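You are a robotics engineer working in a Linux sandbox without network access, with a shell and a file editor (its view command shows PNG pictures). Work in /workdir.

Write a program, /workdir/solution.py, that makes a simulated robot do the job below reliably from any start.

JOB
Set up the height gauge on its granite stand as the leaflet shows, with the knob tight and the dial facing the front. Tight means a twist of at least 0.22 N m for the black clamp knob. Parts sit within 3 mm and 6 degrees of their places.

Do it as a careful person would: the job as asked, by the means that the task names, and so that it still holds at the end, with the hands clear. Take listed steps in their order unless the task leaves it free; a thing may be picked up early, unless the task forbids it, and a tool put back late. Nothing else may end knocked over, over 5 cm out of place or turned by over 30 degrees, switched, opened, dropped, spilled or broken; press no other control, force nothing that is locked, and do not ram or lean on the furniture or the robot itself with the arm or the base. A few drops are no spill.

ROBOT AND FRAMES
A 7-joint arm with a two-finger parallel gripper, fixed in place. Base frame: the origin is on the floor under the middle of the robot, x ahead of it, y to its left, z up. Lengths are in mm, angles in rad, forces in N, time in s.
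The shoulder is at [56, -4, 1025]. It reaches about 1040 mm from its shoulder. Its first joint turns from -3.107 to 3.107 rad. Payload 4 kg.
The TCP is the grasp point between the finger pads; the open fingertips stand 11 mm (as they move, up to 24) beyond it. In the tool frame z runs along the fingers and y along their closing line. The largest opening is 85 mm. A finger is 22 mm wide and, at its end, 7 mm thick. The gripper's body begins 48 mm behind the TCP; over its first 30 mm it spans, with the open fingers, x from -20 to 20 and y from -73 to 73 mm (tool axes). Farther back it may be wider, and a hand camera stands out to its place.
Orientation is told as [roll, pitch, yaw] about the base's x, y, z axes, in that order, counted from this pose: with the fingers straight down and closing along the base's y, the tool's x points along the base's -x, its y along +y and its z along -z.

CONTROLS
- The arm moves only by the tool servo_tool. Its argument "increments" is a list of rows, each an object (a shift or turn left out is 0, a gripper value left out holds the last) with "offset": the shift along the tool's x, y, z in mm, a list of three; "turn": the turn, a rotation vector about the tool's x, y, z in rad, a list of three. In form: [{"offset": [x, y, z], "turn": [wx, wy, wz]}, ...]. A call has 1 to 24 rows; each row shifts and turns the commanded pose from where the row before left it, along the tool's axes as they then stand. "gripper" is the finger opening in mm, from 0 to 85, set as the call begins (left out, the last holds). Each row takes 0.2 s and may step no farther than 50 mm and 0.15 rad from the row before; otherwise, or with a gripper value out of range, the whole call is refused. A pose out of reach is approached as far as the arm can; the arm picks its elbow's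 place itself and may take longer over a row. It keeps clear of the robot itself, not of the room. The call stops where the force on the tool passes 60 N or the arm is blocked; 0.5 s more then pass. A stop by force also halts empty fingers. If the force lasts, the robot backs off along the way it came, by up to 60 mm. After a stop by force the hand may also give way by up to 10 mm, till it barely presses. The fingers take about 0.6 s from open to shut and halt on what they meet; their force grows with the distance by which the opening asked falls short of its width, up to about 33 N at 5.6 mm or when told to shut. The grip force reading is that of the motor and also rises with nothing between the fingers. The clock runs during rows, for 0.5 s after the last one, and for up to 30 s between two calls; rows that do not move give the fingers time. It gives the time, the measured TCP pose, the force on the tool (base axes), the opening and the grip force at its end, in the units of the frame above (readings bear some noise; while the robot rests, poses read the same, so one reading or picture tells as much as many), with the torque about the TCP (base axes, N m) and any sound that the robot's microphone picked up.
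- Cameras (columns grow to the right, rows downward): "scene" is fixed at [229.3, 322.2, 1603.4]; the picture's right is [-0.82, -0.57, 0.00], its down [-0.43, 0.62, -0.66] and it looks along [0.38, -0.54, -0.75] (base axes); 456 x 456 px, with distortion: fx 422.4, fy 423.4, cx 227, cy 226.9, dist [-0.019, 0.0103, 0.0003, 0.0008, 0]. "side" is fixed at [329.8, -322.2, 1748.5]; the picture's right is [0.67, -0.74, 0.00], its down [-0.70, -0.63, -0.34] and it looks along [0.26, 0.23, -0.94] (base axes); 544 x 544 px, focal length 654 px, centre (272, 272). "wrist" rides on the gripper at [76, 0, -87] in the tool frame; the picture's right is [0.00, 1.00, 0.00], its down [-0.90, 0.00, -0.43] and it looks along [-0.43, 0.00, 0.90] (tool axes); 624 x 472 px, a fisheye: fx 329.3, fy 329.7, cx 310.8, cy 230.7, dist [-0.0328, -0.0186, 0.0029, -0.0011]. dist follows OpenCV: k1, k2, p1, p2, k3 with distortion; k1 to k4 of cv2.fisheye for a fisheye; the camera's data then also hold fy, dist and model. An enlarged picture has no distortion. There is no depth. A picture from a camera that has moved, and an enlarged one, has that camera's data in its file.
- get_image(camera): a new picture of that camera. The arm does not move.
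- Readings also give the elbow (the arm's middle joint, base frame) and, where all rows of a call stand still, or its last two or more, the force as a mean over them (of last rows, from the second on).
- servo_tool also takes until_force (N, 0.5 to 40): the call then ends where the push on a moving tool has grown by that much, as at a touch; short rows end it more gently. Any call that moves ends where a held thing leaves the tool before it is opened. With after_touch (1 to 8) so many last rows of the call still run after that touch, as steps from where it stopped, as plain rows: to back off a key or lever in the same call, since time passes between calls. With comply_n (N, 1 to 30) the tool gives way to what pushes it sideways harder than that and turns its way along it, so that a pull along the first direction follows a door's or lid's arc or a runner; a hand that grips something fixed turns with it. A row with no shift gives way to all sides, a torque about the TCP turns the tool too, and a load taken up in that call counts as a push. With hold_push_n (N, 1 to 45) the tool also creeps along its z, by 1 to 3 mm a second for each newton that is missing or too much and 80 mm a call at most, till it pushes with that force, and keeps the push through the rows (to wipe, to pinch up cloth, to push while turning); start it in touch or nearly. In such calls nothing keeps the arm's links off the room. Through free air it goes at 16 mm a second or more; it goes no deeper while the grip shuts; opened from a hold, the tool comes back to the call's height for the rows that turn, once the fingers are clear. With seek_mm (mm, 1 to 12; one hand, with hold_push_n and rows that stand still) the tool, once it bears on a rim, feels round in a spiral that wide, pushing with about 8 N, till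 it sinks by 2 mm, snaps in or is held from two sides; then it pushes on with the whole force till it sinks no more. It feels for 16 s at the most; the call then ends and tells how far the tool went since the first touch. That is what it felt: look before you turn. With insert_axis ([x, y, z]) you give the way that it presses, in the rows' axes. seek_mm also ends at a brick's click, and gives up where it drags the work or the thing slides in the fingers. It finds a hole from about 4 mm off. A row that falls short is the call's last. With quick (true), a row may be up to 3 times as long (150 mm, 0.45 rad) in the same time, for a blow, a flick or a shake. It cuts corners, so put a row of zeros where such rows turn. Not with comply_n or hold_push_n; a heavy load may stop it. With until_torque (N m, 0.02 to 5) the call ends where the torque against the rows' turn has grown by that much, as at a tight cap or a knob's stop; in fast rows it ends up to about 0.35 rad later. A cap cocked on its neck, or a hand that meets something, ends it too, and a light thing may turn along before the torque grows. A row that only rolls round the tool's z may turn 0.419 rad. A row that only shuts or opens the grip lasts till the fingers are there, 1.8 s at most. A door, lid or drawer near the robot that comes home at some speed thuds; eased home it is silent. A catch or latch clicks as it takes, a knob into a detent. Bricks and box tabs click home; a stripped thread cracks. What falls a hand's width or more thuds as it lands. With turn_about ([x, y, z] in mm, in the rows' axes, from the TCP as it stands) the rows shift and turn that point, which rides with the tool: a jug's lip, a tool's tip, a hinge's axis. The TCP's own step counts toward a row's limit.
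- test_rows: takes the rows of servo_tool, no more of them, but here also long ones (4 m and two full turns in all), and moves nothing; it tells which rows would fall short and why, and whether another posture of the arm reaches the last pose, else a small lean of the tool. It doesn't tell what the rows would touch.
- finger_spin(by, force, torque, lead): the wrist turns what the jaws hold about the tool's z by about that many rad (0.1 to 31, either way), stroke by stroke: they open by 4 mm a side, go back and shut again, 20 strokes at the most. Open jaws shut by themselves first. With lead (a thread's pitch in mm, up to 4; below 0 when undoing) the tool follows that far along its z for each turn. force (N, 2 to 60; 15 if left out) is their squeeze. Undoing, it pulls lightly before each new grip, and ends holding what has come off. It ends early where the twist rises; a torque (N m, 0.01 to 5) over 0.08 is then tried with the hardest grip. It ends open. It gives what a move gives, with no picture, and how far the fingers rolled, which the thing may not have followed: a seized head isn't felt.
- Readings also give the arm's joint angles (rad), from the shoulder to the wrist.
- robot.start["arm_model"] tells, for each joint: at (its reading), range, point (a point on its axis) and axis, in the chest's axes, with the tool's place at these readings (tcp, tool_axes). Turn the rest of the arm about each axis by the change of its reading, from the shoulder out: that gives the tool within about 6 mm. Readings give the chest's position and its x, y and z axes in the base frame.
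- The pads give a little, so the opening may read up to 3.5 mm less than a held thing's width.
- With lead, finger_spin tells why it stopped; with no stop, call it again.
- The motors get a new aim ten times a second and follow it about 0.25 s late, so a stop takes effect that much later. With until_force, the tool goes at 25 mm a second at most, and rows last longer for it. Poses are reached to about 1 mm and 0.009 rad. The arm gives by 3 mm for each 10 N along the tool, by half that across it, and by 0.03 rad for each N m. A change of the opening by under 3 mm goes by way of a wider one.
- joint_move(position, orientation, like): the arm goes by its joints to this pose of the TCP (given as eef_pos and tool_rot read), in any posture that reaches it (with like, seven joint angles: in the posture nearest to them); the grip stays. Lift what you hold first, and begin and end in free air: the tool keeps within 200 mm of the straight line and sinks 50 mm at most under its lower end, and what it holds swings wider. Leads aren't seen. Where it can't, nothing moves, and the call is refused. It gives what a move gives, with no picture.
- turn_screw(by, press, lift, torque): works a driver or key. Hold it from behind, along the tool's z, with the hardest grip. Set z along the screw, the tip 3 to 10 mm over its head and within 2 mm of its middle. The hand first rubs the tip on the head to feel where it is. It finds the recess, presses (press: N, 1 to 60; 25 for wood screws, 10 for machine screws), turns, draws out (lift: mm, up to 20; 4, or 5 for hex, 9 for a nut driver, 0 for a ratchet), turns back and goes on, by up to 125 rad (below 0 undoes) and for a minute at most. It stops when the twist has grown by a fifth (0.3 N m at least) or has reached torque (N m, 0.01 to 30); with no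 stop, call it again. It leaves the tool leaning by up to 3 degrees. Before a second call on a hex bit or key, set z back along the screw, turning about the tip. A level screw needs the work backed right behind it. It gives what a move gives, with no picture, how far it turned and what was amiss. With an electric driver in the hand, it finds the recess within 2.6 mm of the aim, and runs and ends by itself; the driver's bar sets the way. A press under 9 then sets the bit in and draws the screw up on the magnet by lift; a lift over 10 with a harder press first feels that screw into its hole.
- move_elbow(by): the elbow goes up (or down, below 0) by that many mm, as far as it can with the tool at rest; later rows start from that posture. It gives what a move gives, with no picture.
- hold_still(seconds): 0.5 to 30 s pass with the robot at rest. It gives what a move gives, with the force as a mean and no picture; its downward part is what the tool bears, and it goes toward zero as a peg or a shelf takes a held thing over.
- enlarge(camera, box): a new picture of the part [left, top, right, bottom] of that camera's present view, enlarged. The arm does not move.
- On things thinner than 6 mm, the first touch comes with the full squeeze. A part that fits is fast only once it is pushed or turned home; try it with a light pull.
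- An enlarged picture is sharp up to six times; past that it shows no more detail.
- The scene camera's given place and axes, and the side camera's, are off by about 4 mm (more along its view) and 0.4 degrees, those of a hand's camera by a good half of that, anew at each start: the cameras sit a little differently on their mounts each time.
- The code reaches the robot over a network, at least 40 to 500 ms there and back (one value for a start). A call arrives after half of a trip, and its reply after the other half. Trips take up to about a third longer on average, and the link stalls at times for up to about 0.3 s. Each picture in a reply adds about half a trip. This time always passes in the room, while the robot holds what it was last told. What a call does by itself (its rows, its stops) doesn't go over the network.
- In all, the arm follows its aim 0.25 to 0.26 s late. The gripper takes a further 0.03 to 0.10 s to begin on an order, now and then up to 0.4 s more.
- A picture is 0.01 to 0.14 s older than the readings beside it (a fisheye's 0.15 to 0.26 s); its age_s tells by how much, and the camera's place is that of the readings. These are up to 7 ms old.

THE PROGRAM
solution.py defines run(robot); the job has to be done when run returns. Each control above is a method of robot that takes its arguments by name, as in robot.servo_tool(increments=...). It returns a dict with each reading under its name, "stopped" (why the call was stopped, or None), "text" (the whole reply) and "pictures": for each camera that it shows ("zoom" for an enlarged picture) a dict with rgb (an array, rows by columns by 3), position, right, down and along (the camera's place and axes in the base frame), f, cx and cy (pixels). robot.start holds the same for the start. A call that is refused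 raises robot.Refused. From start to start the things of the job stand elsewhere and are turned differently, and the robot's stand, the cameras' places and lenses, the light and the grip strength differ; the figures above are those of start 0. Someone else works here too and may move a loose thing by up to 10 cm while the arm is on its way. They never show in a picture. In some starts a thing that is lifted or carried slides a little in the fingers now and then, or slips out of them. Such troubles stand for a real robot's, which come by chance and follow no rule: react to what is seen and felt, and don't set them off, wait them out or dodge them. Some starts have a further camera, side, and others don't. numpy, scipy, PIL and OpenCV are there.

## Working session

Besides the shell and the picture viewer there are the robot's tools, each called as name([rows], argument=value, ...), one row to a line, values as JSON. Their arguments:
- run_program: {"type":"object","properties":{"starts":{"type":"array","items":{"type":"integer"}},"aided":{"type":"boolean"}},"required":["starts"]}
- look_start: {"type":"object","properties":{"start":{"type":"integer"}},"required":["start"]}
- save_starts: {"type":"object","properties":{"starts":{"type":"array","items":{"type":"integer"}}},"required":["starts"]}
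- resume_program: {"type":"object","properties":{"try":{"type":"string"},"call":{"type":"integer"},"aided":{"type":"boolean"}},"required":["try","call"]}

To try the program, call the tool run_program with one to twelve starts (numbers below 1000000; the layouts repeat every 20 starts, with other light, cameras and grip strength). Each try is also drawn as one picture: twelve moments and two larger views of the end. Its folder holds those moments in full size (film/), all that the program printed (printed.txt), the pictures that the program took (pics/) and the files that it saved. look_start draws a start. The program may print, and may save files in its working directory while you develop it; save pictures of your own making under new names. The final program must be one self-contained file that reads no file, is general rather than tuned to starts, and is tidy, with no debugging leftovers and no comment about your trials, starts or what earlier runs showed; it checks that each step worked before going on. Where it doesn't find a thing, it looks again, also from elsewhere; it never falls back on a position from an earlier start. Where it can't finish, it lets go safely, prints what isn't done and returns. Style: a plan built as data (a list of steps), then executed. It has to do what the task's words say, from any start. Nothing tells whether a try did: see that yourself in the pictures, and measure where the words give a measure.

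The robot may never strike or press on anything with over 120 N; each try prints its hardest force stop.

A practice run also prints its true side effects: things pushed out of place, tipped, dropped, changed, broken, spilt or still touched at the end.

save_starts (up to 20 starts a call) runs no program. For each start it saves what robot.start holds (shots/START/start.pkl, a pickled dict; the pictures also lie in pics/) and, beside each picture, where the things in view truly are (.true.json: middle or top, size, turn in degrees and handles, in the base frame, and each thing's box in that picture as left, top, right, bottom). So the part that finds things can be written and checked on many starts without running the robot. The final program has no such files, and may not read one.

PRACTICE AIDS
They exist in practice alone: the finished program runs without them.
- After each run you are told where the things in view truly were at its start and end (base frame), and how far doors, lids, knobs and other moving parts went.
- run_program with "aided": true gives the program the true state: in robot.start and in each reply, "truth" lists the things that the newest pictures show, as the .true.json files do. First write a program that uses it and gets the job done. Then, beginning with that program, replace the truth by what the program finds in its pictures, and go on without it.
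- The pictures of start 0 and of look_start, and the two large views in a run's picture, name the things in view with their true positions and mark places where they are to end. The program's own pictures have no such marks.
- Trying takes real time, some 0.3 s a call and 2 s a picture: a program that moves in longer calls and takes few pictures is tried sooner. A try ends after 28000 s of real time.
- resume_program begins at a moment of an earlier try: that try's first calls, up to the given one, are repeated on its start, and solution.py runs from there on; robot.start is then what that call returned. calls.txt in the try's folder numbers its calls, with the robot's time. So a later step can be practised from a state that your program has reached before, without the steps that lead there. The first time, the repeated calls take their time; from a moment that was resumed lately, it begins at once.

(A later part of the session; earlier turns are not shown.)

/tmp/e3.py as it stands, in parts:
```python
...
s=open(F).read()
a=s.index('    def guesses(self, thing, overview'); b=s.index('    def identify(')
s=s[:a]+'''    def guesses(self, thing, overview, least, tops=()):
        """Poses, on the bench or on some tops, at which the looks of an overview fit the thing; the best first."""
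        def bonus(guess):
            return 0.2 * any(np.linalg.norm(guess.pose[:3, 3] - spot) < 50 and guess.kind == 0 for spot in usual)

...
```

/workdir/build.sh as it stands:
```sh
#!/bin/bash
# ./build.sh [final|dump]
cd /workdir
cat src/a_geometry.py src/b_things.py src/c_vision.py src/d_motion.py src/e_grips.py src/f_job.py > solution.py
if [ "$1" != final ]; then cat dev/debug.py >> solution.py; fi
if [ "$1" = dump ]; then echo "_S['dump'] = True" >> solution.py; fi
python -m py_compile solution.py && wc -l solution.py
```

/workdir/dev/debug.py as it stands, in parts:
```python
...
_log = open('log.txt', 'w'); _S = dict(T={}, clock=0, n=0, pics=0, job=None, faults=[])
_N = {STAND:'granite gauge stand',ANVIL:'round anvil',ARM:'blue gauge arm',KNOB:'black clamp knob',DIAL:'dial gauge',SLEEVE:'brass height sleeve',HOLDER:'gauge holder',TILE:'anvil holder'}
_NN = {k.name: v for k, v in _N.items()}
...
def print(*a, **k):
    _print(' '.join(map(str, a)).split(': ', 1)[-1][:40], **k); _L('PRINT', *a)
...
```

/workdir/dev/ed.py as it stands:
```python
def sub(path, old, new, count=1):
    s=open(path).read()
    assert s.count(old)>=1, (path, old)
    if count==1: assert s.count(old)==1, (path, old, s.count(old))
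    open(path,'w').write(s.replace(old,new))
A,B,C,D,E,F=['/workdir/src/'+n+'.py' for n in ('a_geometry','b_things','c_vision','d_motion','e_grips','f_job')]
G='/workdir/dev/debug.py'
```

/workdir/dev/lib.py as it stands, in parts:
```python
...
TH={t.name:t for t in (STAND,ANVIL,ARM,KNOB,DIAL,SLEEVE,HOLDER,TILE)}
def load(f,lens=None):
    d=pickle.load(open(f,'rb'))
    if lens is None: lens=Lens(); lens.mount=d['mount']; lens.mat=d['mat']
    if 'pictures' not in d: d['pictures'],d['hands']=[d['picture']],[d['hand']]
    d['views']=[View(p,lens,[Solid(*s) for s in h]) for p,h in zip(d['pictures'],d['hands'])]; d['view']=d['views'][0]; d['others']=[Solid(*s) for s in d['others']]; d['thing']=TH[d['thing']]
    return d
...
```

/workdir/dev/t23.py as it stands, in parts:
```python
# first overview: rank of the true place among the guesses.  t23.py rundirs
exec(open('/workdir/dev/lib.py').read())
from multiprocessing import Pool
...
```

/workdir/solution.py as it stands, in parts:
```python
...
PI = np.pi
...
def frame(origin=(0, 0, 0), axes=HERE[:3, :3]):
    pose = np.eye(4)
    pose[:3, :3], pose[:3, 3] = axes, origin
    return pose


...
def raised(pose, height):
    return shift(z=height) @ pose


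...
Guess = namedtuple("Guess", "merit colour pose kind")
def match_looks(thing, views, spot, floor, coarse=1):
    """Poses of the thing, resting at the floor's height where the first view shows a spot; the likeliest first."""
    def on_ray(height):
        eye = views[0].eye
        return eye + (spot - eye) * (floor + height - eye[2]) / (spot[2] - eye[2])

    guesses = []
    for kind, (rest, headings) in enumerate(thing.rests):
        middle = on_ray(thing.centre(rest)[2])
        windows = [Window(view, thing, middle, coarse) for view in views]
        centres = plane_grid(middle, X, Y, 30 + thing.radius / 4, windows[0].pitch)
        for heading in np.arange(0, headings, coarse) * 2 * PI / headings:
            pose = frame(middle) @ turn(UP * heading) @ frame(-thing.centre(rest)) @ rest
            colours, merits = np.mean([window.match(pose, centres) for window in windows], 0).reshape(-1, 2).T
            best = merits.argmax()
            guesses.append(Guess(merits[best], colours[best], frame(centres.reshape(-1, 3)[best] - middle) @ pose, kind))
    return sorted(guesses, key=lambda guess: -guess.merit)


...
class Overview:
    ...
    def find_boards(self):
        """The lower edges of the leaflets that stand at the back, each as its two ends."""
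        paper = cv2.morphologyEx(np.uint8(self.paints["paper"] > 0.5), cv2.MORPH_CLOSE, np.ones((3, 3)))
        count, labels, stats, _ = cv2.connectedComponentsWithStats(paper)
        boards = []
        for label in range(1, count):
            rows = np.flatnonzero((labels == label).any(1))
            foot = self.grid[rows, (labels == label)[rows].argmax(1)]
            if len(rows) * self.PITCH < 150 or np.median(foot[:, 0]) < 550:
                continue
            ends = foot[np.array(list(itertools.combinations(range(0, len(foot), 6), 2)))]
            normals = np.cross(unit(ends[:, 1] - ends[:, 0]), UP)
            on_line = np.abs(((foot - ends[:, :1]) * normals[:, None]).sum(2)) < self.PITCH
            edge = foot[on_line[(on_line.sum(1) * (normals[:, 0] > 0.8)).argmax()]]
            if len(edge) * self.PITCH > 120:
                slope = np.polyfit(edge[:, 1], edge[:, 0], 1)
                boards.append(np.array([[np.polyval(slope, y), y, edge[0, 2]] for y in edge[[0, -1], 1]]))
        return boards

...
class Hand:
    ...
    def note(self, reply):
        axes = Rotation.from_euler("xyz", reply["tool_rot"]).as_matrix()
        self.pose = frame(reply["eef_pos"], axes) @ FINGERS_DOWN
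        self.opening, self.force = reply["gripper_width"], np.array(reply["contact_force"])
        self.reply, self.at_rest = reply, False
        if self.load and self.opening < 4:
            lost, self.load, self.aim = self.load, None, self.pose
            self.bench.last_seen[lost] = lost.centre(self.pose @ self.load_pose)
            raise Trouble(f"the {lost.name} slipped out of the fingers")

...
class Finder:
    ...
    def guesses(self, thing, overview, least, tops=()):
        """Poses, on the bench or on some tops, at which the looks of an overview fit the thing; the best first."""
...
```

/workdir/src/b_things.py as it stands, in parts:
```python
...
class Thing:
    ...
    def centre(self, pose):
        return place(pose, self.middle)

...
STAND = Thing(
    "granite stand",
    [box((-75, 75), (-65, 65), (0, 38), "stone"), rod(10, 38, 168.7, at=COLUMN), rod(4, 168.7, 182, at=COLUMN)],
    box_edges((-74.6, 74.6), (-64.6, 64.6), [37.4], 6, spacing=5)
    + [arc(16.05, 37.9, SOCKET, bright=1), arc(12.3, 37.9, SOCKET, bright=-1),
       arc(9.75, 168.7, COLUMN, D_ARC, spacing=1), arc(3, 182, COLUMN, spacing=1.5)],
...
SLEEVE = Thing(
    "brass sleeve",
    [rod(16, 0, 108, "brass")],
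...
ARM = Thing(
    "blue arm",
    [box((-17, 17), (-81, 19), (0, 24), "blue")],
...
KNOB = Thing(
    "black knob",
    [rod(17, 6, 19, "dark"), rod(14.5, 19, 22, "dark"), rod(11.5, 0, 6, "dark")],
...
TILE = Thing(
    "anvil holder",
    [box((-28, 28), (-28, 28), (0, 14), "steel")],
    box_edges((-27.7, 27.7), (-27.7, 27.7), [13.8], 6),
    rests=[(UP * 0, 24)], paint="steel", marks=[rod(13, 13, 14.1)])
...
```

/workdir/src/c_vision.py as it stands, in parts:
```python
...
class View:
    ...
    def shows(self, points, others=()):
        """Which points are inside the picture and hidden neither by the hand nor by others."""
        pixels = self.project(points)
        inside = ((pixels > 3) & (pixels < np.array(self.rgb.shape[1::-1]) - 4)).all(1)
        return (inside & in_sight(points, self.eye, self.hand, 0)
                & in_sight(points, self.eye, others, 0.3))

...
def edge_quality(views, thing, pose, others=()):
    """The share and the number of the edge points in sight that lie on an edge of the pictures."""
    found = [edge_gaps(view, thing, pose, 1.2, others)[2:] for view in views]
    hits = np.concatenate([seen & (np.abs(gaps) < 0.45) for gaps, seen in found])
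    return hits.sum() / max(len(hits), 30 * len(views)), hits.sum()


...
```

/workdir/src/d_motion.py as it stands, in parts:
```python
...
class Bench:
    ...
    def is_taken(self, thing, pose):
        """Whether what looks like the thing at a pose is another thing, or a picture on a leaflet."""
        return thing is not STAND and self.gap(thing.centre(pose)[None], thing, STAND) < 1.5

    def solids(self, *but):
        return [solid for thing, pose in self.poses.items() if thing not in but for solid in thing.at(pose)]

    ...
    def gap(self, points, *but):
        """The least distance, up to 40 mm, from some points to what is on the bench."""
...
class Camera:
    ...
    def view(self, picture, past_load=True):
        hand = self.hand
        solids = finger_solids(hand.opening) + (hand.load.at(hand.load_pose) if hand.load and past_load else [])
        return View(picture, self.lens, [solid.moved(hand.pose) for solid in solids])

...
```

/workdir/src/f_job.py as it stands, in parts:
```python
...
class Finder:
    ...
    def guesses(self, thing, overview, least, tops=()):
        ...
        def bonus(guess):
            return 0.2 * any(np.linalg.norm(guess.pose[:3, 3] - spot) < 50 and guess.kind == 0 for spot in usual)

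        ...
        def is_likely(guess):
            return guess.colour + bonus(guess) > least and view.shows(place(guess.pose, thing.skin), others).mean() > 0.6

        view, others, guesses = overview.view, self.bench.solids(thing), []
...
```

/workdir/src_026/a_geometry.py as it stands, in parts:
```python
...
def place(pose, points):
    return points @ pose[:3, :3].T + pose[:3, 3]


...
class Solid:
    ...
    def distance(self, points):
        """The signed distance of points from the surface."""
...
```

```bash
cd /workdir; grep -a "recognise round\|fit round\|FIT\|<< plan_move\|PRINT\|load \|TRUE" runs/029_start113/log.txt | tr -s ' ' | cut -c1-190 | awk '$1>25' | head -24
cat > /tmp/t.py <<'EOF'
exec(open('/workdir/dev/lib.py').read())
NN={'black knob':'black clamp knob','blue arm':'blue gauge arm','brass sleeve':'brass height sleeve','granite stand':'granite gauge stand'}
G,Bd=[],[]
for f in glob.glob('runs/02[0-9]_start*/f*_exa.pkl')+glob.glob('runs/02[56]_start*/f*_rec.pkl'):
    d=pickle.load(open(f,'rb')); th=TH[d['thing']]; T=d['T'].get(NN.get(th.name,th.name))
    if d['pose'] is None or not T or not d['others']: continue
    d=load(f); sh=edge_quality(d['views'],th,d['pose'],d['others'])[0]
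    if sh<.5: continue
    depth=np.min([s.distance(place(d['pose'],th.skin)) for s in d['others']],0)
    r=(round(float((depth<-1.5).mean()),2),round(float(sh),2),f[5:-4])
    (G if np.linalg.norm(th.centre(d['pose'])-T['centre'])<12 else Bd).append(r)
print(len(G),sorted(G)[::-1][:12]); print(sorted(r[1] for r in G if 'exa' in r[2])[:12]); print(sorted(Bd)[::-1])
EOF
python /tmp/t.py
```

```text
 29 197.0 recognise round anvil 1 share 0.43 merit 1.23 [ 864.7 -272.1 761.64] yaw -137.0 tilt 90.5 | true [845.0, 45.0, 761.0] 7.0 90 cpu 0.9
 30 197.0 recognise round anvil 1 share 0.38 merit 1.15 [ 908.08 -284.69 760.84] yaw 81.3 tilt 89.5 | true [845.0, 45.0, 761.0] 7.0 90 cpu 1.0
 34 207.0 recognise round anvil 1 share 0.47 merit 1.32 [862. 47.4 751.5] yaw -180.0 tilt 179.7 | true [845.0, 45.0, 761.0] 7.0 90 cpu 1.4
 35 207.0 recognise round anvil 1 share 0.42 merit 1.12 [890.23 137.19 760.72] yaw 81.5 tilt 89.2 | true [845.0, 45.0, 761.0] 7.0 90 cpu 1.7
 42 224.5 recognise round anvil 1 share 0.37 merit 0.80 [531.09 293.45 761.03] yaw -11.1 tilt 87.0 | true [845.0, 45.0, 761.0] 7.0 90 cpu 1.1
 43 224.5 recognise round anvil 1 share 0.36 merit 0.77 [530.96 293.17 761.11] yaw -11.2 tilt 87.3 | true [845.0, 45.0, 761.0] 7.0 90 cpu 1.1
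 69 291.6 recognise round anvil 2 share 0.52 merit 2.16 [ 734.18 -239.89 822.43] yaw -48.5 tilt 59.5 | true [845.0, 45.0, 761.0] 7.0 90 cpu 9.6
 75 314.1 recognise round anvil 2 share 0.29 merit 0.76 [569.96 56.9 760.89] yaw -90.0 tilt 95.6 | true [845.0, 45.0, 761.0] 7.0 90 cpu 7.8
 85 348.8 recognise round anvil 2 share 0.22 merit 0.69 [ 701.53 -197.3 796.65] yaw -165.6 tilt 89.9 | true [845.0, 45.0, 761.0] 7.0 90 cpu 9.0
 93 380.9 recognise round anvil 2 share 0.35 merit 1.17 [ 536.7 -192.7 790.52] yaw -73.2 tilt 114.4 | true [845.0, 45.0, 761.0] 7.0 90 cpu 8.5
102 411.5 recognise round anvil 2 share 0.31 merit 0.86 [570.48 56.16 760.35] yaw 112.0 tilt 90.0 | true [845.0, 45.0, 761.0] 7.0 90 cpu 7.3
109 434.2 recognise round anvil 2 share 0.24 merit 0.72 [ 698.9 -195.16 799.04] yaw -170.6 tilt 89.9 | true [845.0, 45.0, 761.0] 7.0 90 cpu 6.9
119 466.1 recognise round anvil 2 share 0.26 merit 0.52 [ 585.09 -237.5 758.82] yaw 29.3 tilt 90.1 | true [845.0, 45.0, 761.0] 7.0 90 cpu 9.8
125 490.7 recognise round anvil 2 share 0.22 merit 0.63 [584.79 24.31 760.71] yaw 13.7 tilt 88.4 | true [845.0, 45.0, 761.0] 7.0 90 cpu 9.9
137 532.7 recognise round anvil 2 share 0.48 merit 1.91 [ 730.75 -243.93 822.64] yaw -63.7 tilt 61.4 | true [845.0, 45.0, 761.0] 7.0 90 cpu 8.2
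145 560.4 recognise round anvil 2 share 0.84 merit 2.61 [845.44 45.27 760.51] yaw 167.1 tilt 90.0 | true [845.0, 45.0, 761.0] 7.0 90 cpu 3.5
145 560.4 >> fit round anvil
153 584.5 recognise round anvil 2 share 0.84 merit 2.65 [845.22 45.12 760.67] yaw -67.2 tilt 90.1 | true [845.0, 45.0, 761.0] 7.0 90 cpu 3.5
153 584.5 << plan_move cost 30.77 w 24 pick [836.29 44.01 772.39 0.08 -0.65 0.13] [589.53 0.35 0.16 -2.72] to None [ 534. -348. 760.81] yaw 120.0 tilt 90.0 cpu 21.4
159 628.4 fit round anvil 0.60 n 181 [844.96 45.27 760.79] yaw 105.1 tilt 90.0 | true [845.0, 45.0, 761.0] 7.0 90
168 641.0 load 0.69 n 115 bite 30 change [-0.25 -0.77 -0.09] [-0.01 -0. -0.18] [845.32 43.63 768.34] yaw -167.8 tilt 90.0 | true [845.0, 44.0, 769.0] 11.0 90
174 661.3 load 0.73 n 121 bite 30 change [-0.11 0.02 0.14] [-0.01 -0. -0.05] [ 535.14 -348.89 800.87] yaw 122.5 tilt 89.9 | true [535.0, -349.0, 802.0] 31.0 90
185 687.1 recognise round anvil 2 share 0.84 merit 2.97 [ 550.36 -340.21 760.43] yaw 100.0 tilt 89.9 | true [551.0, -340.0, 761.0] 30.0 90 cpu 2.6
185 687.1 << plan_move cost 19.12 w 42 pick [ 539.48 -321.6 775.34 -0.34 -0.2 5.24] [475.17 0.68 0.33 1.96] to 0.0 [730.11 -94.64 779.94] yaw 90.2 tilt 0.0 cpu 0.5
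275 [(0.07, 0.82, '025_start106/f015_gauge_rec'), (0.07, 0.79, '026_start119/f014_gauge_rec'), (0.07, 0.79, '026_start114/f014_gauge_rec'), (0.07, 0.77, '026_start117/f014_gauge_rec'), (0.07, 0.77, '025_start102/f066_gauge_exa'), (0.07, 0.77, '025_start101/f066_gauge_exa'), (0.07, 0.75, '025_start109/f099_gauge_exa'), (0.07, 0.74, '026_start116/f014_gauge_rec'), (0.07, 0.74, '026_start113/f014_gauge_rec'), (0.07, 0.74, '025_start111/f085_gauge_exa'), (0.07, 0.74, '025_start107/f074_gauge_exa'), (0.07, 0.73, '025_start105/f018_gauge_rec')]
[0.62, 0.7, 0.7, 0.71, 0.71, 0.71, 0.71, 0.72, 0.72, 0.72, 0.72, 0.72]
[(0.87, 0.64, '022_start82/f307_anvil_exa'), (0.79, 0.52, '022_start77/f480_gauge_exa'), (0.72, 0.6, '022_start82/f106_anvil_exa'), (0.71, 0.87, '022_start82/f360_anvil_exa'), (0.61, 0.69, '022_start82/f316_anvil_exa'), (0.56, 0.78, '022_start82/f289_anvil_exa'), (0.49, 0.9, '026_start115/f235_knob_exa'), (0.35, 0.76, '022_start82/f299_anvil_exa'), (0.32, 0.57, '028_start113/f069_anvil_exa'), (0.3, 0.6, '028_start113/f215_anvil_exa'), (0.28, 0.62, '026_start113/f857_anvil_exa'), (0.28, 0.55, '028_start113/f160_anvil_exa'), (0.28, 0.51, '026_start113/f802_anvil_exa'), (0.26, 0.53, '028_start113/f142_anvil_exa'), (0.25, 0.58, '028_start113/f096_anvil_exa'), (0.25, 0.57, '028_start113/f188_anvil_exa'), (0.25, 0.55, '028_start113/f131_anvil_exa'), (0.24, 0.52, '029_start113/f069_anvil_exa'), (0.24, 0.5, '028_start113/f077_anvil_exa'), (0.23, 0.56, '028_start113/f123_anvil_exa'), (0.23, 0.51, '026_start113/f792_anvil_exa'), (0.22, 0.56, '026_start113/f764_anvil_exa'), (0.21, 0.54, '026_start113/f773_anvil_exa'), (0.21, 0.52, '026_start113/f784_anvil_exa'), (0.21, 0.52, '022_start82/f257_anvil_exa'), (0.2, 0.5, '028_start113/f104_anvil_exa'), (0.18, 0.64, '022_start82/f324_anvil_exa'),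 (0.01, 0.55, '026_start113/f348_anvil_exa'), (0.0, 0.66, '022_start82/f229_anvil_exa'), (0.0, 0.56, '026_start113/f642_anvil_exa'), (0.0, 0.51, '026_start113/f588_anvil_exa'), (0.0, 0.5, '026_start113/f696_anvil_exa'), (0.0, 0.5, '021_start92/f475_knob_exa')]
```

```bash
cd /workdir && cat > /tmp/e8.py <<'EOF'
exec(open('/workdir/dev/ed.py').read())
sub(D, '''        return thing is not STAND and self.gap(thing.centre(pose)[None], thing, STAND) < 1.5
''', '''        skin = place(pose, thing.skin)
        inside = np.any([solid.distance(skin) < -1.5 for solid in self.solids(thing, STAND, TILE) + self.boards], 0)
        return thing is not STAND and inside.mean() > 0.15
''')
sub(F, '''            return guess.colour + bonus(guess) > least and view.shows(place(guess.pose, thing.skin), others).mean() > 0.6
''', '''            return (guess.colour + bonus(guess) > least and not self.bench.is_taken(thing, guess.pose)
                    and view.shows(place(guess.pose, thing.skin), others).mean() > 0.6)
''')
EOF
python /tmp/e8.py; timeout 500 python dev/t23.py runs/025_start* runs/020_start* runs/026_start* | grep rank; ./build.sh dump; rm -rf src_030; cp -r src src_030
```

```text
2040 solution.py
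```

```bash
cd /workdir && ./build.sh final && awk 'length>120 {print FILENAME": "FNR": "length": "$0}' src/*.py; python -m pyflakes solution.py 2>&1 | head; python - <<'EOF'
import ast,re,collections
s=open('/workdir/solution.py').read(); t=ast.parse(s)
names=set()
for n in ast.walk(t):
    if isinstance(n,(ast.FunctionDef,ast.ClassDef)): names.add(n.name)
    if isinstance(n,ast.Name) and isinstance(n.ctx,ast.Store): names.add(n.id)
    if isinstance(n,ast.Attribute) and isinstance(n.ctx,ast.Store): names.add(n.attr)
    if isinstance(n,ast.arg): names.add(n.arg)
print([n for n in names if len(re.findall(r'\b%s\b'%n,s))<2])
loads={n.attr for n in ast.walk(t) if isinstance(n,ast.Attribute) and isinstance(n.ctx,ast.Load)}
print({n.attr for n in ast.walk(t) if isinstance(n,ast.Attribute) and isinstance(n.ctx,ast.Store)}-loads)
for f in ast.walk(t):
    if isinstance(f,ast.FunctionDef):
        st={n.id for n in ast.walk(f) if isinstance(n,ast.Name) and isinstance(n.ctx,ast.Store)}|{a.arg for a in f.args.args}
        ld={n.id for n in ast.walk(f) if isinstance(n,ast.Name) and isinstance(n.ctx,ast.Load)}
        if st-ld-{'_','self'}: print(f.name,st-ld-{'_','self'})
EOF
grep -n '"paper"\|"hole"\|"shiny"\|"stone"' solution.py | cut -c1-80
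```

```text
1885 solution.py
src/c_vision.py: 175: 121:             guesses.append(Guess(merits[best], colours[best], frame(centres.reshape(-1, 3)[best] - middle) @ pose, kind))
src/d_motion.py: 365: 123:             middle, angle, stalls = raised(middle, -lead * turned / (2 * PI)), angle - turned, 0 if is_free else stalls + 1
python3.13: No module named pyflakes
['stats']
{'force'}
find_boards {'stats'}
278:    [box((-75, 75), (-65, 65), (0, 38), "stone"), rod(10, 38, 168.7, at=COLU
282:    rests=[(UP * 0, 36)], paint="stone",
310:    marks=[rod(9.5, -0.1, 24.1, "hole", shift(y=-1)), rod(4.4, -0.1, 24.1, "
331:    paint="shiny", outlined=[0, 1, 2, 3, 4, 5],
332:    marks=[rod(24.6, 9, 9.7, "steel", FACING), rod(3, -70, -26, "shiny")],
459:             "shiny": grey, "dark": grey * ramp(light, -0.1, -0.35), "steel"
460:             "stone": grey * ramp(light, 0.4, 0.2), "paper": grey * ramp(lig
461:             "hole": ramp(light, -0.4, -0.8)}
753:        paper = cv2.morphologyEx(np.uint8(self.paints["paper"] > 0.5), cv2.M
```

```bash
cd /workdir && cat > /tmp/e9.py <<'EOF'
exec(open('/workdir/dev/ed.py').read())
sub(C, '''            best = merits.argmax()
            guesses.append(Guess(merits[best], colours[best], frame(centres.reshape(-1, 3)[best] - middle) @ pose, kind))
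''', '''            best = merits.argmax()
            pose = frame(centres.reshape(-1, 3)[best] - middle) @ pose
            guesses.append(Guess(merits[best], colours[best], pose, kind))
''')
sub(C, 'count, labels, stats, _ = cv2.connectedComponentsWithStats(paper)', 'count, labels = cv2.connectedComponents(paper)')
sub(D, '''            middle, angle, stalls = raised(middle, -lead * turned / (2 * PI)), angle - turned, 0 if is_free else stalls + 1
''', '''            middle, angle = raised(middle, -lead * turned / (2 * PI)), angle - turned
            stalls = 0 if is_free else stalls + 1
''')
sub(D, '''        self.opening, self.force = reply["gripper_width"], np.array(reply["contact_force"])
        self.reply, self.at_rest = reply, False
''', '''        self.reply, self.opening, self.at_rest = reply, reply["gripper_width"], False
''')
EOF
python /tmp/e9.py; ./build.sh final; awk 'length>120' solution.py | wc -l; rm -rf src_030; cp -r src src_030; cp solution.py dev/final_030.py
```

```text
1886 solution.py
0
```

run_program(starts=[208,209,210,211,212,213,214,215,216,217,218,219], aided=false)

```text
start 208: the program ran to its end; ended at 594 s after 231 calls; force stops 0; side effects: none; picture: runs/030_start208/film.png
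truly, at the start (base frame, mm): granite gauge stand middle [639.0, 22.0, 831.0], turned 77.0 degrees; round anvil middle [507.0, 30.0, 752.0], turned 147.0 degrees; brass height sleeve middle [634.0, 189.0, 794.0], turned -36.0 degrees; blue gauge arm middle [488.0, -63.0, 752.0], turned -53.0 degrees; dial gauge middle [682.0, -190.0, 801.0], turned -78.0 degrees; black clamp knob middle [462.0, -206.0, 751.0], turned -84.0 degrees; anvil holder middle [520.0, 190.0, 747.0], turned -90.0 degrees
truly, at the end (base frame, mm): granite gauge stand middle [639.0, 22.0, 831.0], turned 77.0 degrees; round anvil middle [668.0, 15.0, 780.0], turned -130.0 degrees; brass height sleeve middle [604.0, 29.0, 832.0], turned -59.0 degrees; blue gauge arm middle [634.0, 22.0, 898.0], turned 77.0 degrees; dial gauge middle [668.0, 14.0, 923.0], turned 77.0 degrees; black clamp knob middle [604.0, 29.0, 921.0], turned -84.0 degrees; anvil holder middle [520.0, 190.0, 747.0], turned -90.0 degrees
The height gauge is set up.

start 209: the program ran to its end; ended at 791 s after 289 calls; force stops 0; side effects: none; picture: runs/030_start209/film.png
truly, at the start (base frame, mm): granite gauge stand middle [663.0, -29.0, 831.0], turned -92.0 degrees; round anvil middle [525.0, 65.0, 752.0], turned 93.0 degrees; brass height sleeve middle [695.0, 123.0, 794.0], turned -126.0 degrees; blue gauge arm middle [491.0, -217.0, 752.0], turned 45.0 degrees; dial gauge middle [704.0, -203.0, 801.0], turned -66.0 degrees; black clamp knob middle [584.0, -228.0, 751.0], turned 145.0 degrees; blue hose plug middle [475.0, 395.0, 748.0], turned -176.0 degrees; green hose plug middle [525.0, 395.0, 748.0], turned -176.0 degrees; anvil holder middle [520.0, 140.0, 747.0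], turned -90.0 degrees; red hose plug middle [575.0, 395.0, 748.0], turned -176.0 degrees; yellow hose plug middle [625.0, 395.0, 748.0], turned -176.0 degrees
truly, at the end (base frame, mm): granite gauge stand middle [663.0, -29.0, 831.0], turned -92.0 degrees; round anvil middle [633.0, -28.0, 780.0], turned 131.0 degrees; brass height sleeve middle [698.0, -30.0, 832.0], turned -136.0 degrees; blue gauge arm middle [667.0, -29.0, 898.0], turned -92.0 degrees; dial gauge middle [633.0, -27.0, 923.0], turned -92.0 degrees; black clamp knob middle [698.0, -30.0, 921.0], turned 144.0 degrees; anvil holder middle [520.0, 140.0, 747.0], turned -90.0 degrees
put the arm onto the column: the blue arm slipped out of the fingers
The height gauge is set up.

start 210: the program ran to its end; ended at 624 s after 235 calls; force stops 0; side effects: none; picture: runs/030_start210/film.png
truly, at the start (base frame, mm): granite gauge stand middle [697.0, -91.0, 831.0], turned 169.0 degrees; round anvil middle [679.0, 62.0, 752.0], turned 47.0 degrees; brass height sleeve middle [659.0, 140.0, 794.0], turned -51.0 degrees; blue gauge arm middle [499.0, -216.0, 752.0], turned 34.0 degrees; dial gauge middle [769.0, -258.0, 801.0], turned -76.0 degrees; black clamp knob middle [684.0, -243.0, 751.0], turned 118.0 degrees; anvil holder middle [570.0, 90.0, 747.0], turned -90.0 degrees; gauge holder middle [769.0, -258.0, 764.0], turned -76.0 degrees
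truly, at the end (base frame, mm): granite gauge stand middle [697.0, -91.0, 831.0], turned 169.0 degrees; round anvil middle [703.0, -61.0, 780.0], turned 17.0 degrees; brass height sleeve middle [690.0, -126.0, 832.0], turned -71.0 degrees; blue gauge arm middle [696.0, -95.0, 898.0], turned 168.0 degrees; dial gauge middle [703.0, -61.0, 923.0], turned 168.0 degrees; black clamp knob middle [690.0, -125.0, 921.0], turned 123.0 degrees; anvil holder middle [570.0, 90.0, 747.0], turned -90.0 degrees
The height gauge is set up.

start 211: the program ran to its end; ended at 634 s after 242 calls; force stops 0; side effects: none; picture: runs/030_start211/film.png
truly, at the start (base frame, mm): granite gauge stand middle [671.0, -90.0, 831.0], turned 87.0 degrees; round anvil middle [541.0, -88.0, 752.0], turned 132.0 degrees; brass height sleeve middle [460.0, -160.0, 794.0], turned -151.0 degrees; blue gauge arm middle [443.0, 43.0, 752.0], turned 2.0 degrees; dial gauge middle [735.0, -222.0, 801.0], turned -92.0 degrees; black clamp knob middle [515.0, -311.0, 751.0], turned 10.0 degrees; anvil holder middle [520.0, 90.0, 747.0], turned -90.0 degrees; blue hose plug middle [475.0, 344.0, 748.0], turned -176.0 degrees; green hose plug middle [525.0, 344.0, 748.0], turned -176.0 degrees; red hose plug middle [575.0, 344.0, 748.0], turned -176.0 degrees
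truly, at the end (base frame, mm): granite gauge stand middle [671.0, -90.0, 831.0], turned 87.0 degrees; round anvil middle [701.0, -92.0, 780.0], turned -43.0 degrees; brass height sleeve middle [637.0, -88.0, 832.0], turned -138.0 degrees; blue gauge arm middle [667.0, -90.0, 898.0], turned 87.0 degrees; dial gauge middle [701.0, -91.0, 923.0], turned 87.0 degrees; black clamp knob middle [636.0, -88.0, 921.0], turned 35.0 degrees; anvil holder middle [520.0, 90.0, 747.0], turned -90.0 degrees
The height gauge is set up.

start 212: the program ran to its end; ended at 983 s after 344 calls; force stops 0; side effects: none; picture: runs/030_start212/film.png
truly, at the start (base frame, mm): granite gauge stand middle [501.0, -117.0, 831.0], turned 158.0 degrees; round anvil middle [357.0, -87.0, 752.0], turned -57.0 degrees; brass height sleeve middle [439.0, 170.0, 794.0], turned -6.0 degrees; blue gauge arm middle [643.0, -397.0, 752.0], turned -49.0 degrees; dial gauge middle [638.0, -195.0, 749.0], turned -174.0 degrees; black clamp knob middle [396.0, -307.0, 751.0], turned -90.0 degrees; anvil holder middle [420.0, 40.0, 747.0], turned -90.0 degrees; leaflet middle [790.0, -70.0, 873.0], turned -91.0 degrees; gauge holder middle [597.0, -285.0, 764.0], turned -81.0 degrees; yellow hose plug middle [525.0, 295.0, 748.0], turned -176.0 degrees; red hose plug middle [475.0, 295.0, 748.0], turned -176.0 degrees; green hose plug middle [425.0, 295.0, 748.0], turned -176.0 degrees; blue hose plug middle [375.0, 295.0, 748.0], turned -176.0 degrees
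truly, at the end (base frame, mm): granite gauge stand middle [508.0, -77.0, 831.0], turned 159.0 degrees; round anvil middle [519.0, -48.0, 780.0], turned -111.0 degrees; brass height sleeve middle [496.0, -109.0, 832.0], turned -39.0 degrees; blue gauge arm middle [507.0, -81.0, 898.0], turned 159.0 degrees; dial gauge middle [519.0, -48.0, 923.0], turned 159.0 degrees; black clamp knob middle [496.0, -109.0, 921.0], turned -80.0 degrees; anvil holder middle [420.0, 40.0, 747.0], turned -90.0 degrees
measure the stand: the stand is not where it was
screw the knob on tight: the black knob slipped out of the fingers
The height gauge is set up.

start 213: the program ran to its end; ended at 716 s after 271 calls; force stops 0; side effects: none; picture: runs/030_start213/film.png
truly, at the start (base frame, mm): granite gauge stand middle [700.0, -95.0, 831.0], turned 90.0 degrees; round anvil middle [750.0, 27.0, 752.0], turned -52.0 degrees; brass height sleeve middle [668.0, 104.0, 794.0], turned 107.0 degrees; blue gauge arm middle [559.0, -224.0, 752.0], turned 81.0 degrees; dial gauge middle [744.0, -244.0, 801.0], turned -115.0 degrees; black clamp knob middle [656.0, -308.0, 751.0], turned 50.0 degrees; gauge holder middle [744.0, -245.0, 764.0], turned -115.0 degrees; anvil holder middle [570.0, 40.0, 747.0], turned -90.0 degrees; worn felt middle [640.0, -580.0, 752.0], turned -90.0 degrees
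truly, at the end (base frame, mm): granite gauge stand middle [700.0, -95.0, 831.0], turned 90.0 degrees; round anvil middle [730.0, -95.0, 780.0], turned -170.0 degrees; brass height sleeve middle [665.0, -95.0, 832.0], turned 77.0 degrees; blue gauge arm middle [696.0, -95.0, 898.0], turned 89.0 degrees; dial gauge middle [731.0, -96.0, 923.0], turned 90.0 degrees; black clamp knob middle [665.0, -95.0, 921.0], turned 42.0 degrees; anvil holder middle [570.0, 40.0, 747.0], turned -90.0 degrees
The height gauge is set up.

start 214: the program ran to its end; ended at 987 s after 423 calls; force stops 0; side effects: none; picture: runs/030_start214/film.png
truly, at the start (base frame, mm): granite gauge stand middle [714.0, -3.0, 831.0], turned -108.0 degrees; round anvil middle [522.0, 2.0, 752.0], turned 158.0 degrees; brass height sleeve middle [708.0, 177.0, 794.0], turned -97.0 degrees; blue gauge arm middle [547.0, -140.0, 752.0], turned -49.0 degrees; dial gauge middle [752.0, -170.0, 801.0], turned -92.0 degrees; black clamp knob middle [571.0, -277.0, 751.0], turned 53.0 degrees; anvil holder middle [570.0, 140.0, 747.0], turned -90.0 degrees
truly, at the end (base frame, mm): granite gauge stand middle [732.0, 61.0, 831.0], turned -104.0 degrees; round anvil middle [704.0, 68.0, 780.0], turned -176.0 degrees; brass height sleeve middle [766.0, 52.0, 832.0], turned -104.0 degrees; blue gauge arm middle [737.0, 60.0, 898.0], turned -104.0 degrees; dial gauge middle [703.0, 68.0, 923.0], turned -104.0 degrees; black clamp knob middle [766.0, 53.0, 921.0], turned 85.0 degrees; anvil holder middle [570.0, 140.0, 747.0], turned -90.0 degrees
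measure the stand: the stand is not where it was
The height gauge is set up.

start 215: the program ran to its end; ended at 663 s after 278 calls; force stops 0; side effects: none; picture: runs/030_start215/film.png
truly, at the start (base frame, mm): granite gauge stand middle [589.0, 46.0, 831.0], turned -129.0 degrees; round anvil middle [589.0, 269.0, 752.0], turned -93.0 degrees; brass height sleeve middle [518.0, 268.0, 794.0], turned 96.0 degrees; blue gauge arm middle [398.0, 185.0, 752.0], turned 169.0 degrees; dial gauge middle [543.0, -115.0, 801.0], turned -111.0 degrees; black clamp knob middle [654.0, -222.0, 751.0], turned 96.0 degrees; gauge holder middle [543.0, -115.0, 764.0], turned -111.0 degrees; worn felt middle [540.0, -430.0, 752.0], turned -90.0 degrees; brass hand nut middle [590.0, -580.0, 869.0], turned -90.0 degrees
truly, at the end (base frame, mm): granite gauge stand middle [589.0, 46.0, 831.0], turned -129.0 degrees; round anvil middle [566.0, 65.0, 780.0], turned 137.0 degrees; brass height sleeve middle [617.0, 24.0, 832.0], turned 80.0 degrees; blue gauge arm middle [593.0, 43.0, 898.0], turned -129.0 degrees; dial gauge middle [566.0, 65.0, 923.0], turned -128.0 degrees; black clamp knob middle [616.0, 24.0, 921.0], turned 94.0 degrees; gauge holder middle [544.0, -115.0, 764.0], turned -111.0 degrees; anvil holder middle [470.0, 190.0, 747.0], turned -90.0 degrees
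put the anvil into the socket: the round anvil slipped out of the fingers
The height gauge is set up.

start 216: the program ran to its end; ended at 620 s after 252 calls; force stops 0; side effects: none; picture: runs/030_start216/film.png
truly, at the start (base frame, mm): granite gauge stand middle [625.0, 17.0, 831.0], turned -101.0 degrees; round anvil middle [421.0, 292.0, 752.0], turned 51.0 degrees; brass height sleeve middle [553.0, 329.0, 794.0], turned -138.0 degrees; blue gauge arm middle [625.0, 181.0, 752.0], turned -108.0 degrees; dial gauge middle [693.0, -167.0, 801.0], turned -126.0 degrees; black clamp knob middle [478.0, -89.0, 751.0], turned 27.0 degrees; gauge holder middle [694.0, -167.0, 764.0], turned -126.0 degrees; worn felt middle [540.0, -430.0, 752.0], turned -90.0 degrees; anvil holder middle [470.0, 190.0, 747.0], turned -90.0 degrees
truly, at the end (base frame, mm): granite gauge stand middle [611.0, -47.0, 831.0], turned -108.0 degrees; round anvil middle [583.0, -38.0, 780.0], turned 123.0 degrees; brass height sleeve middle [645.0, -58.0, 832.0], turned -175.0 degrees; blue gauge arm middle [615.0, -48.0, 898.0], turned -109.0 degrees; dial gauge middle [583.0, -37.0, 923.0], turned -108.0 degrees; black clamp knob middle [645.0, -58.0, 921.0], turned 26.0 degrees; anvil holder middle [470.0, 190.0, 747.0], turned -90.0 degrees
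measure the stand: the stand is not where it was
The height gauge is set up.

start 217: the program ran to its end; ended at 681 s after 256 calls; force stops 0; side effects: none; picture: runs/030_start217/film.png
truly, at the start (base frame, mm): granite gauge stand middle [623.0, 7.0, 831.0], turned -99.0 degrees; round anvil middle [475.0, 44.0, 752.0], turned -18.0 degrees; brass height sleeve middle [607.0, 176.0, 794.0], turned 151.0 degrees; blue gauge arm middle [472.0, -204.0, 752.0], turned 155.0 degrees; dial gauge middle [657.0, -171.0, 801.0], turned -94.0 degrees; black clamp knob middle [732.0, -240.0, 751.0], turned -110.0 degrees; gauge holder middle [657.0, -171.0, 764.0], turned -94.0 degrees; anvil holder middle [520.0, 140.0, 747.0], turned -90.0 degrees
truly, at the end (base frame, mm): granite gauge stand middle [623.0, 7.0, 831.0], turned -99.0 degrees; round anvil middle [593.0, 12.0, 780.0], turned 9.0 degrees; brass height sleeve middle [657.0, 2.0, 832.0], turned 133.0 degrees; blue gauge arm middle [628.0, 7.0, 898.0], turned -100.0 degrees; dial gauge middle [594.0, 12.0, 923.0], turned -99.0 degrees; black clamp knob middle [658.0, 2.0, 921.0], turned -116.0 degrees; anvil holder middle [520.0, 140.0, 747.0], turned -90.0 degrees
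put the arm onto the column: the blue arm slipped out of the fingers
The height gauge is set up.

start 218: the program ran to its end; ended at 610 s after 242 calls; force stops 0; side effects: none; picture: runs/030_start218/film.png
truly, at the start (base frame, mm): granite gauge stand middle [610.0, 66.0, 831.0], turned -102.0 degrees; round anvil middle [440.0, 58.0, 752.0], turned 77.0 degrees; brass height sleeve middle [405.0, 137.0, 794.0], turned -159.0 degrees; blue gauge arm middle [550.0, -167.0, 752.0], turned 169.0 degrees; dial gauge middle [632.0, -195.0, 801.0], turned -75.0 degrees; black clamp knob middle [459.0, -148.0, 751.0], turned 65.0 degrees; anvil holder middle [470.0, 190.0, 747.0], turned -90.0 degrees; gauge holder middle [632.0, -195.0, 764.0], turned -75.0 degrees; leaflet middle [836.0, -91.0, 873.0], turned -91.0 degrees
truly, at the end (base frame, mm): granite gauge stand middle [610.0, 66.0, 831.0], turned -101.0 degrees; round anvil middle [581.0, 73.0, 780.0], turned -141.0 degrees; brass height sleeve middle [644.0, 59.0, 832.0], turned 177.0 degrees; blue gauge arm middle [614.0, 66.0, 898.0], turned -102.0 degrees; dial gauge middle [581.0, 73.0, 923.0], turned -102.0 degrees; black clamp knob middle [644.0, 59.0, 921.0], turned 63.0 degrees; anvil holder middle [470.0, 190.0, 747.0], turned -90.0 degrees; gauge holder middle [633.0, -194.0, 764.0], turned -75.0 degrees
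The height gauge is set up.

start 219: the program ran to its end; ended at 676 s after 240 calls; force stops 0; side effects: none; picture: runs/030_start219/film.png
truly, at the start (base frame, mm): granite gauge stand middle [589.0, -99.0, 831.0], turned -106.0 degrees; round anvil middle [520.0, 172.0, 752.0], turned -176.0 degrees; brass height sleeve middle [656.0, 37.0, 794.0], turned 127.0 degrees; blue gauge arm middle [431.0, -121.0, 752.0], turned -149.0 degrees; dial gauge middle [645.0, -280.0, 801.0], turned -107.0 degrees; black clamp knob middle [518.0, -285.0, 751.0], turned 153.0 degrees; gauge holder middle [645.0, -280.0, 764.0], turned -107.0 degrees; worn felt middle [540.0, -530.0, 752.0], turned -90.0 degrees
truly, at the end (base frame, mm): granite gauge stand middle [589.0, -99.0, 831.0], turned -106.0 degrees; round anvil middle [560.0, -92.0, 780.0], turned 101.0 degrees; brass height sleeve middle [623.0, -109.0, 832.0], turned 108.0 degrees; blue gauge arm middle [593.0, -100.0, 898.0], turned -106.0 degrees; dial gauge middle [560.0, -91.0, 923.0], turned -105.0 degrees; black clamp knob middle [622.0, -109.0, 921.0], turned 139.0 degrees; anvil holder middle [470.0, 90.0, 747.0], turned -90.0 degrees
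The height gauge is set up.
```

```bash
cd /workdir; cmp solution.py dev/final_030.py && echo same; wc -l solution.py; ls runs | tail -15; ls runs/030_start214
```

```text
same
1886 solution.py
027_start113
028_start113
029_start113
030_start208
030_start209
030_start210
030_start211
030_start212
030_start213
030_start214
030_start215
030_start216
030_start217
030_start218
030_start219
calls.txt
film
film.png
pics
printed.txt
solution.py
```

View /workdir/runs/030_start214/film.png

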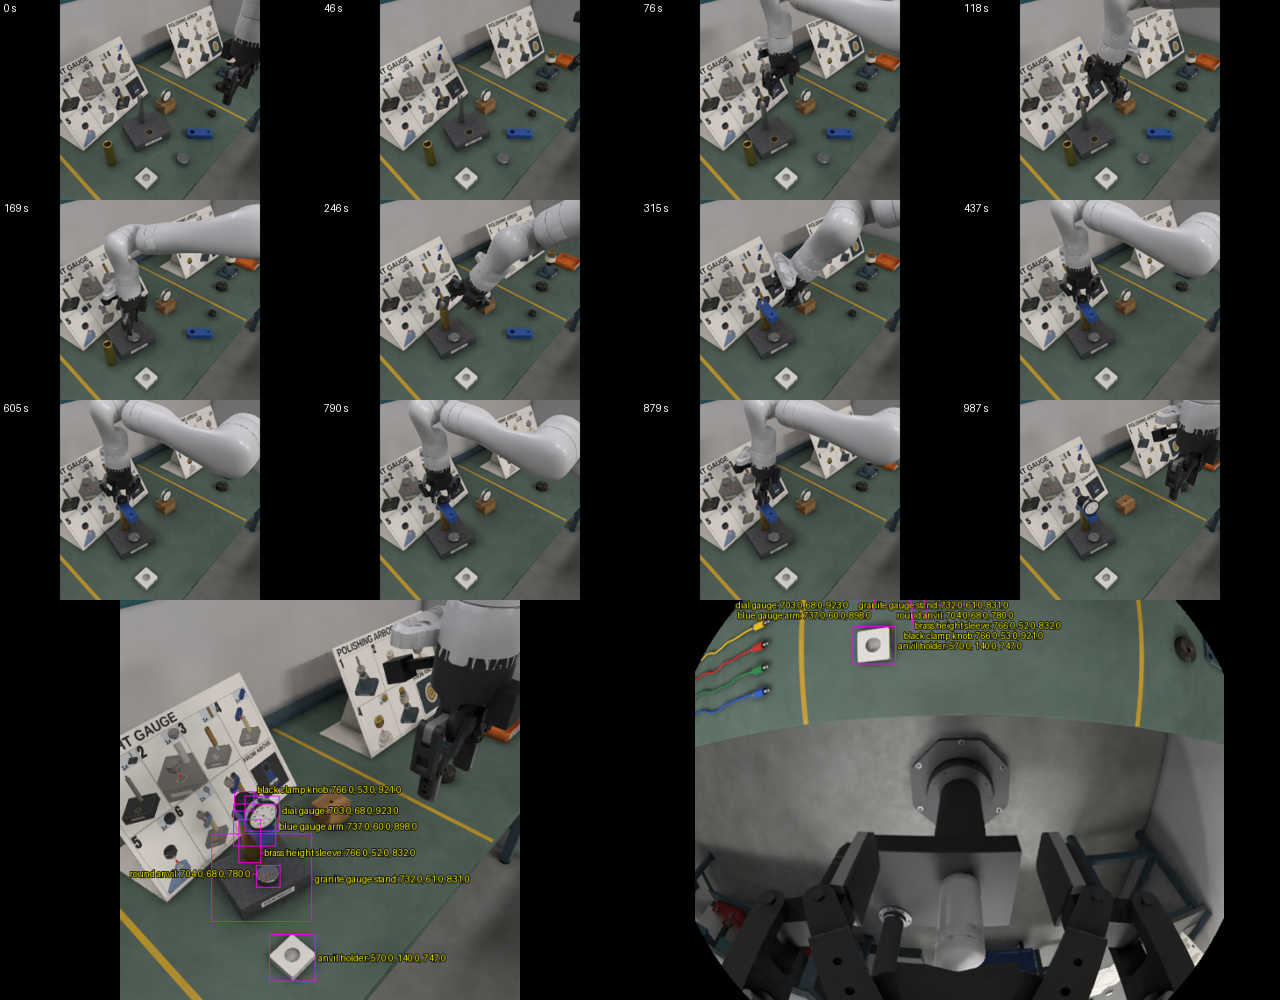

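```bash
cd /workdir; cat runs/030_start214/printed.txt | head -60
```

```text
measure the stand: the stand is not where it was
The height gauge is set up.
```

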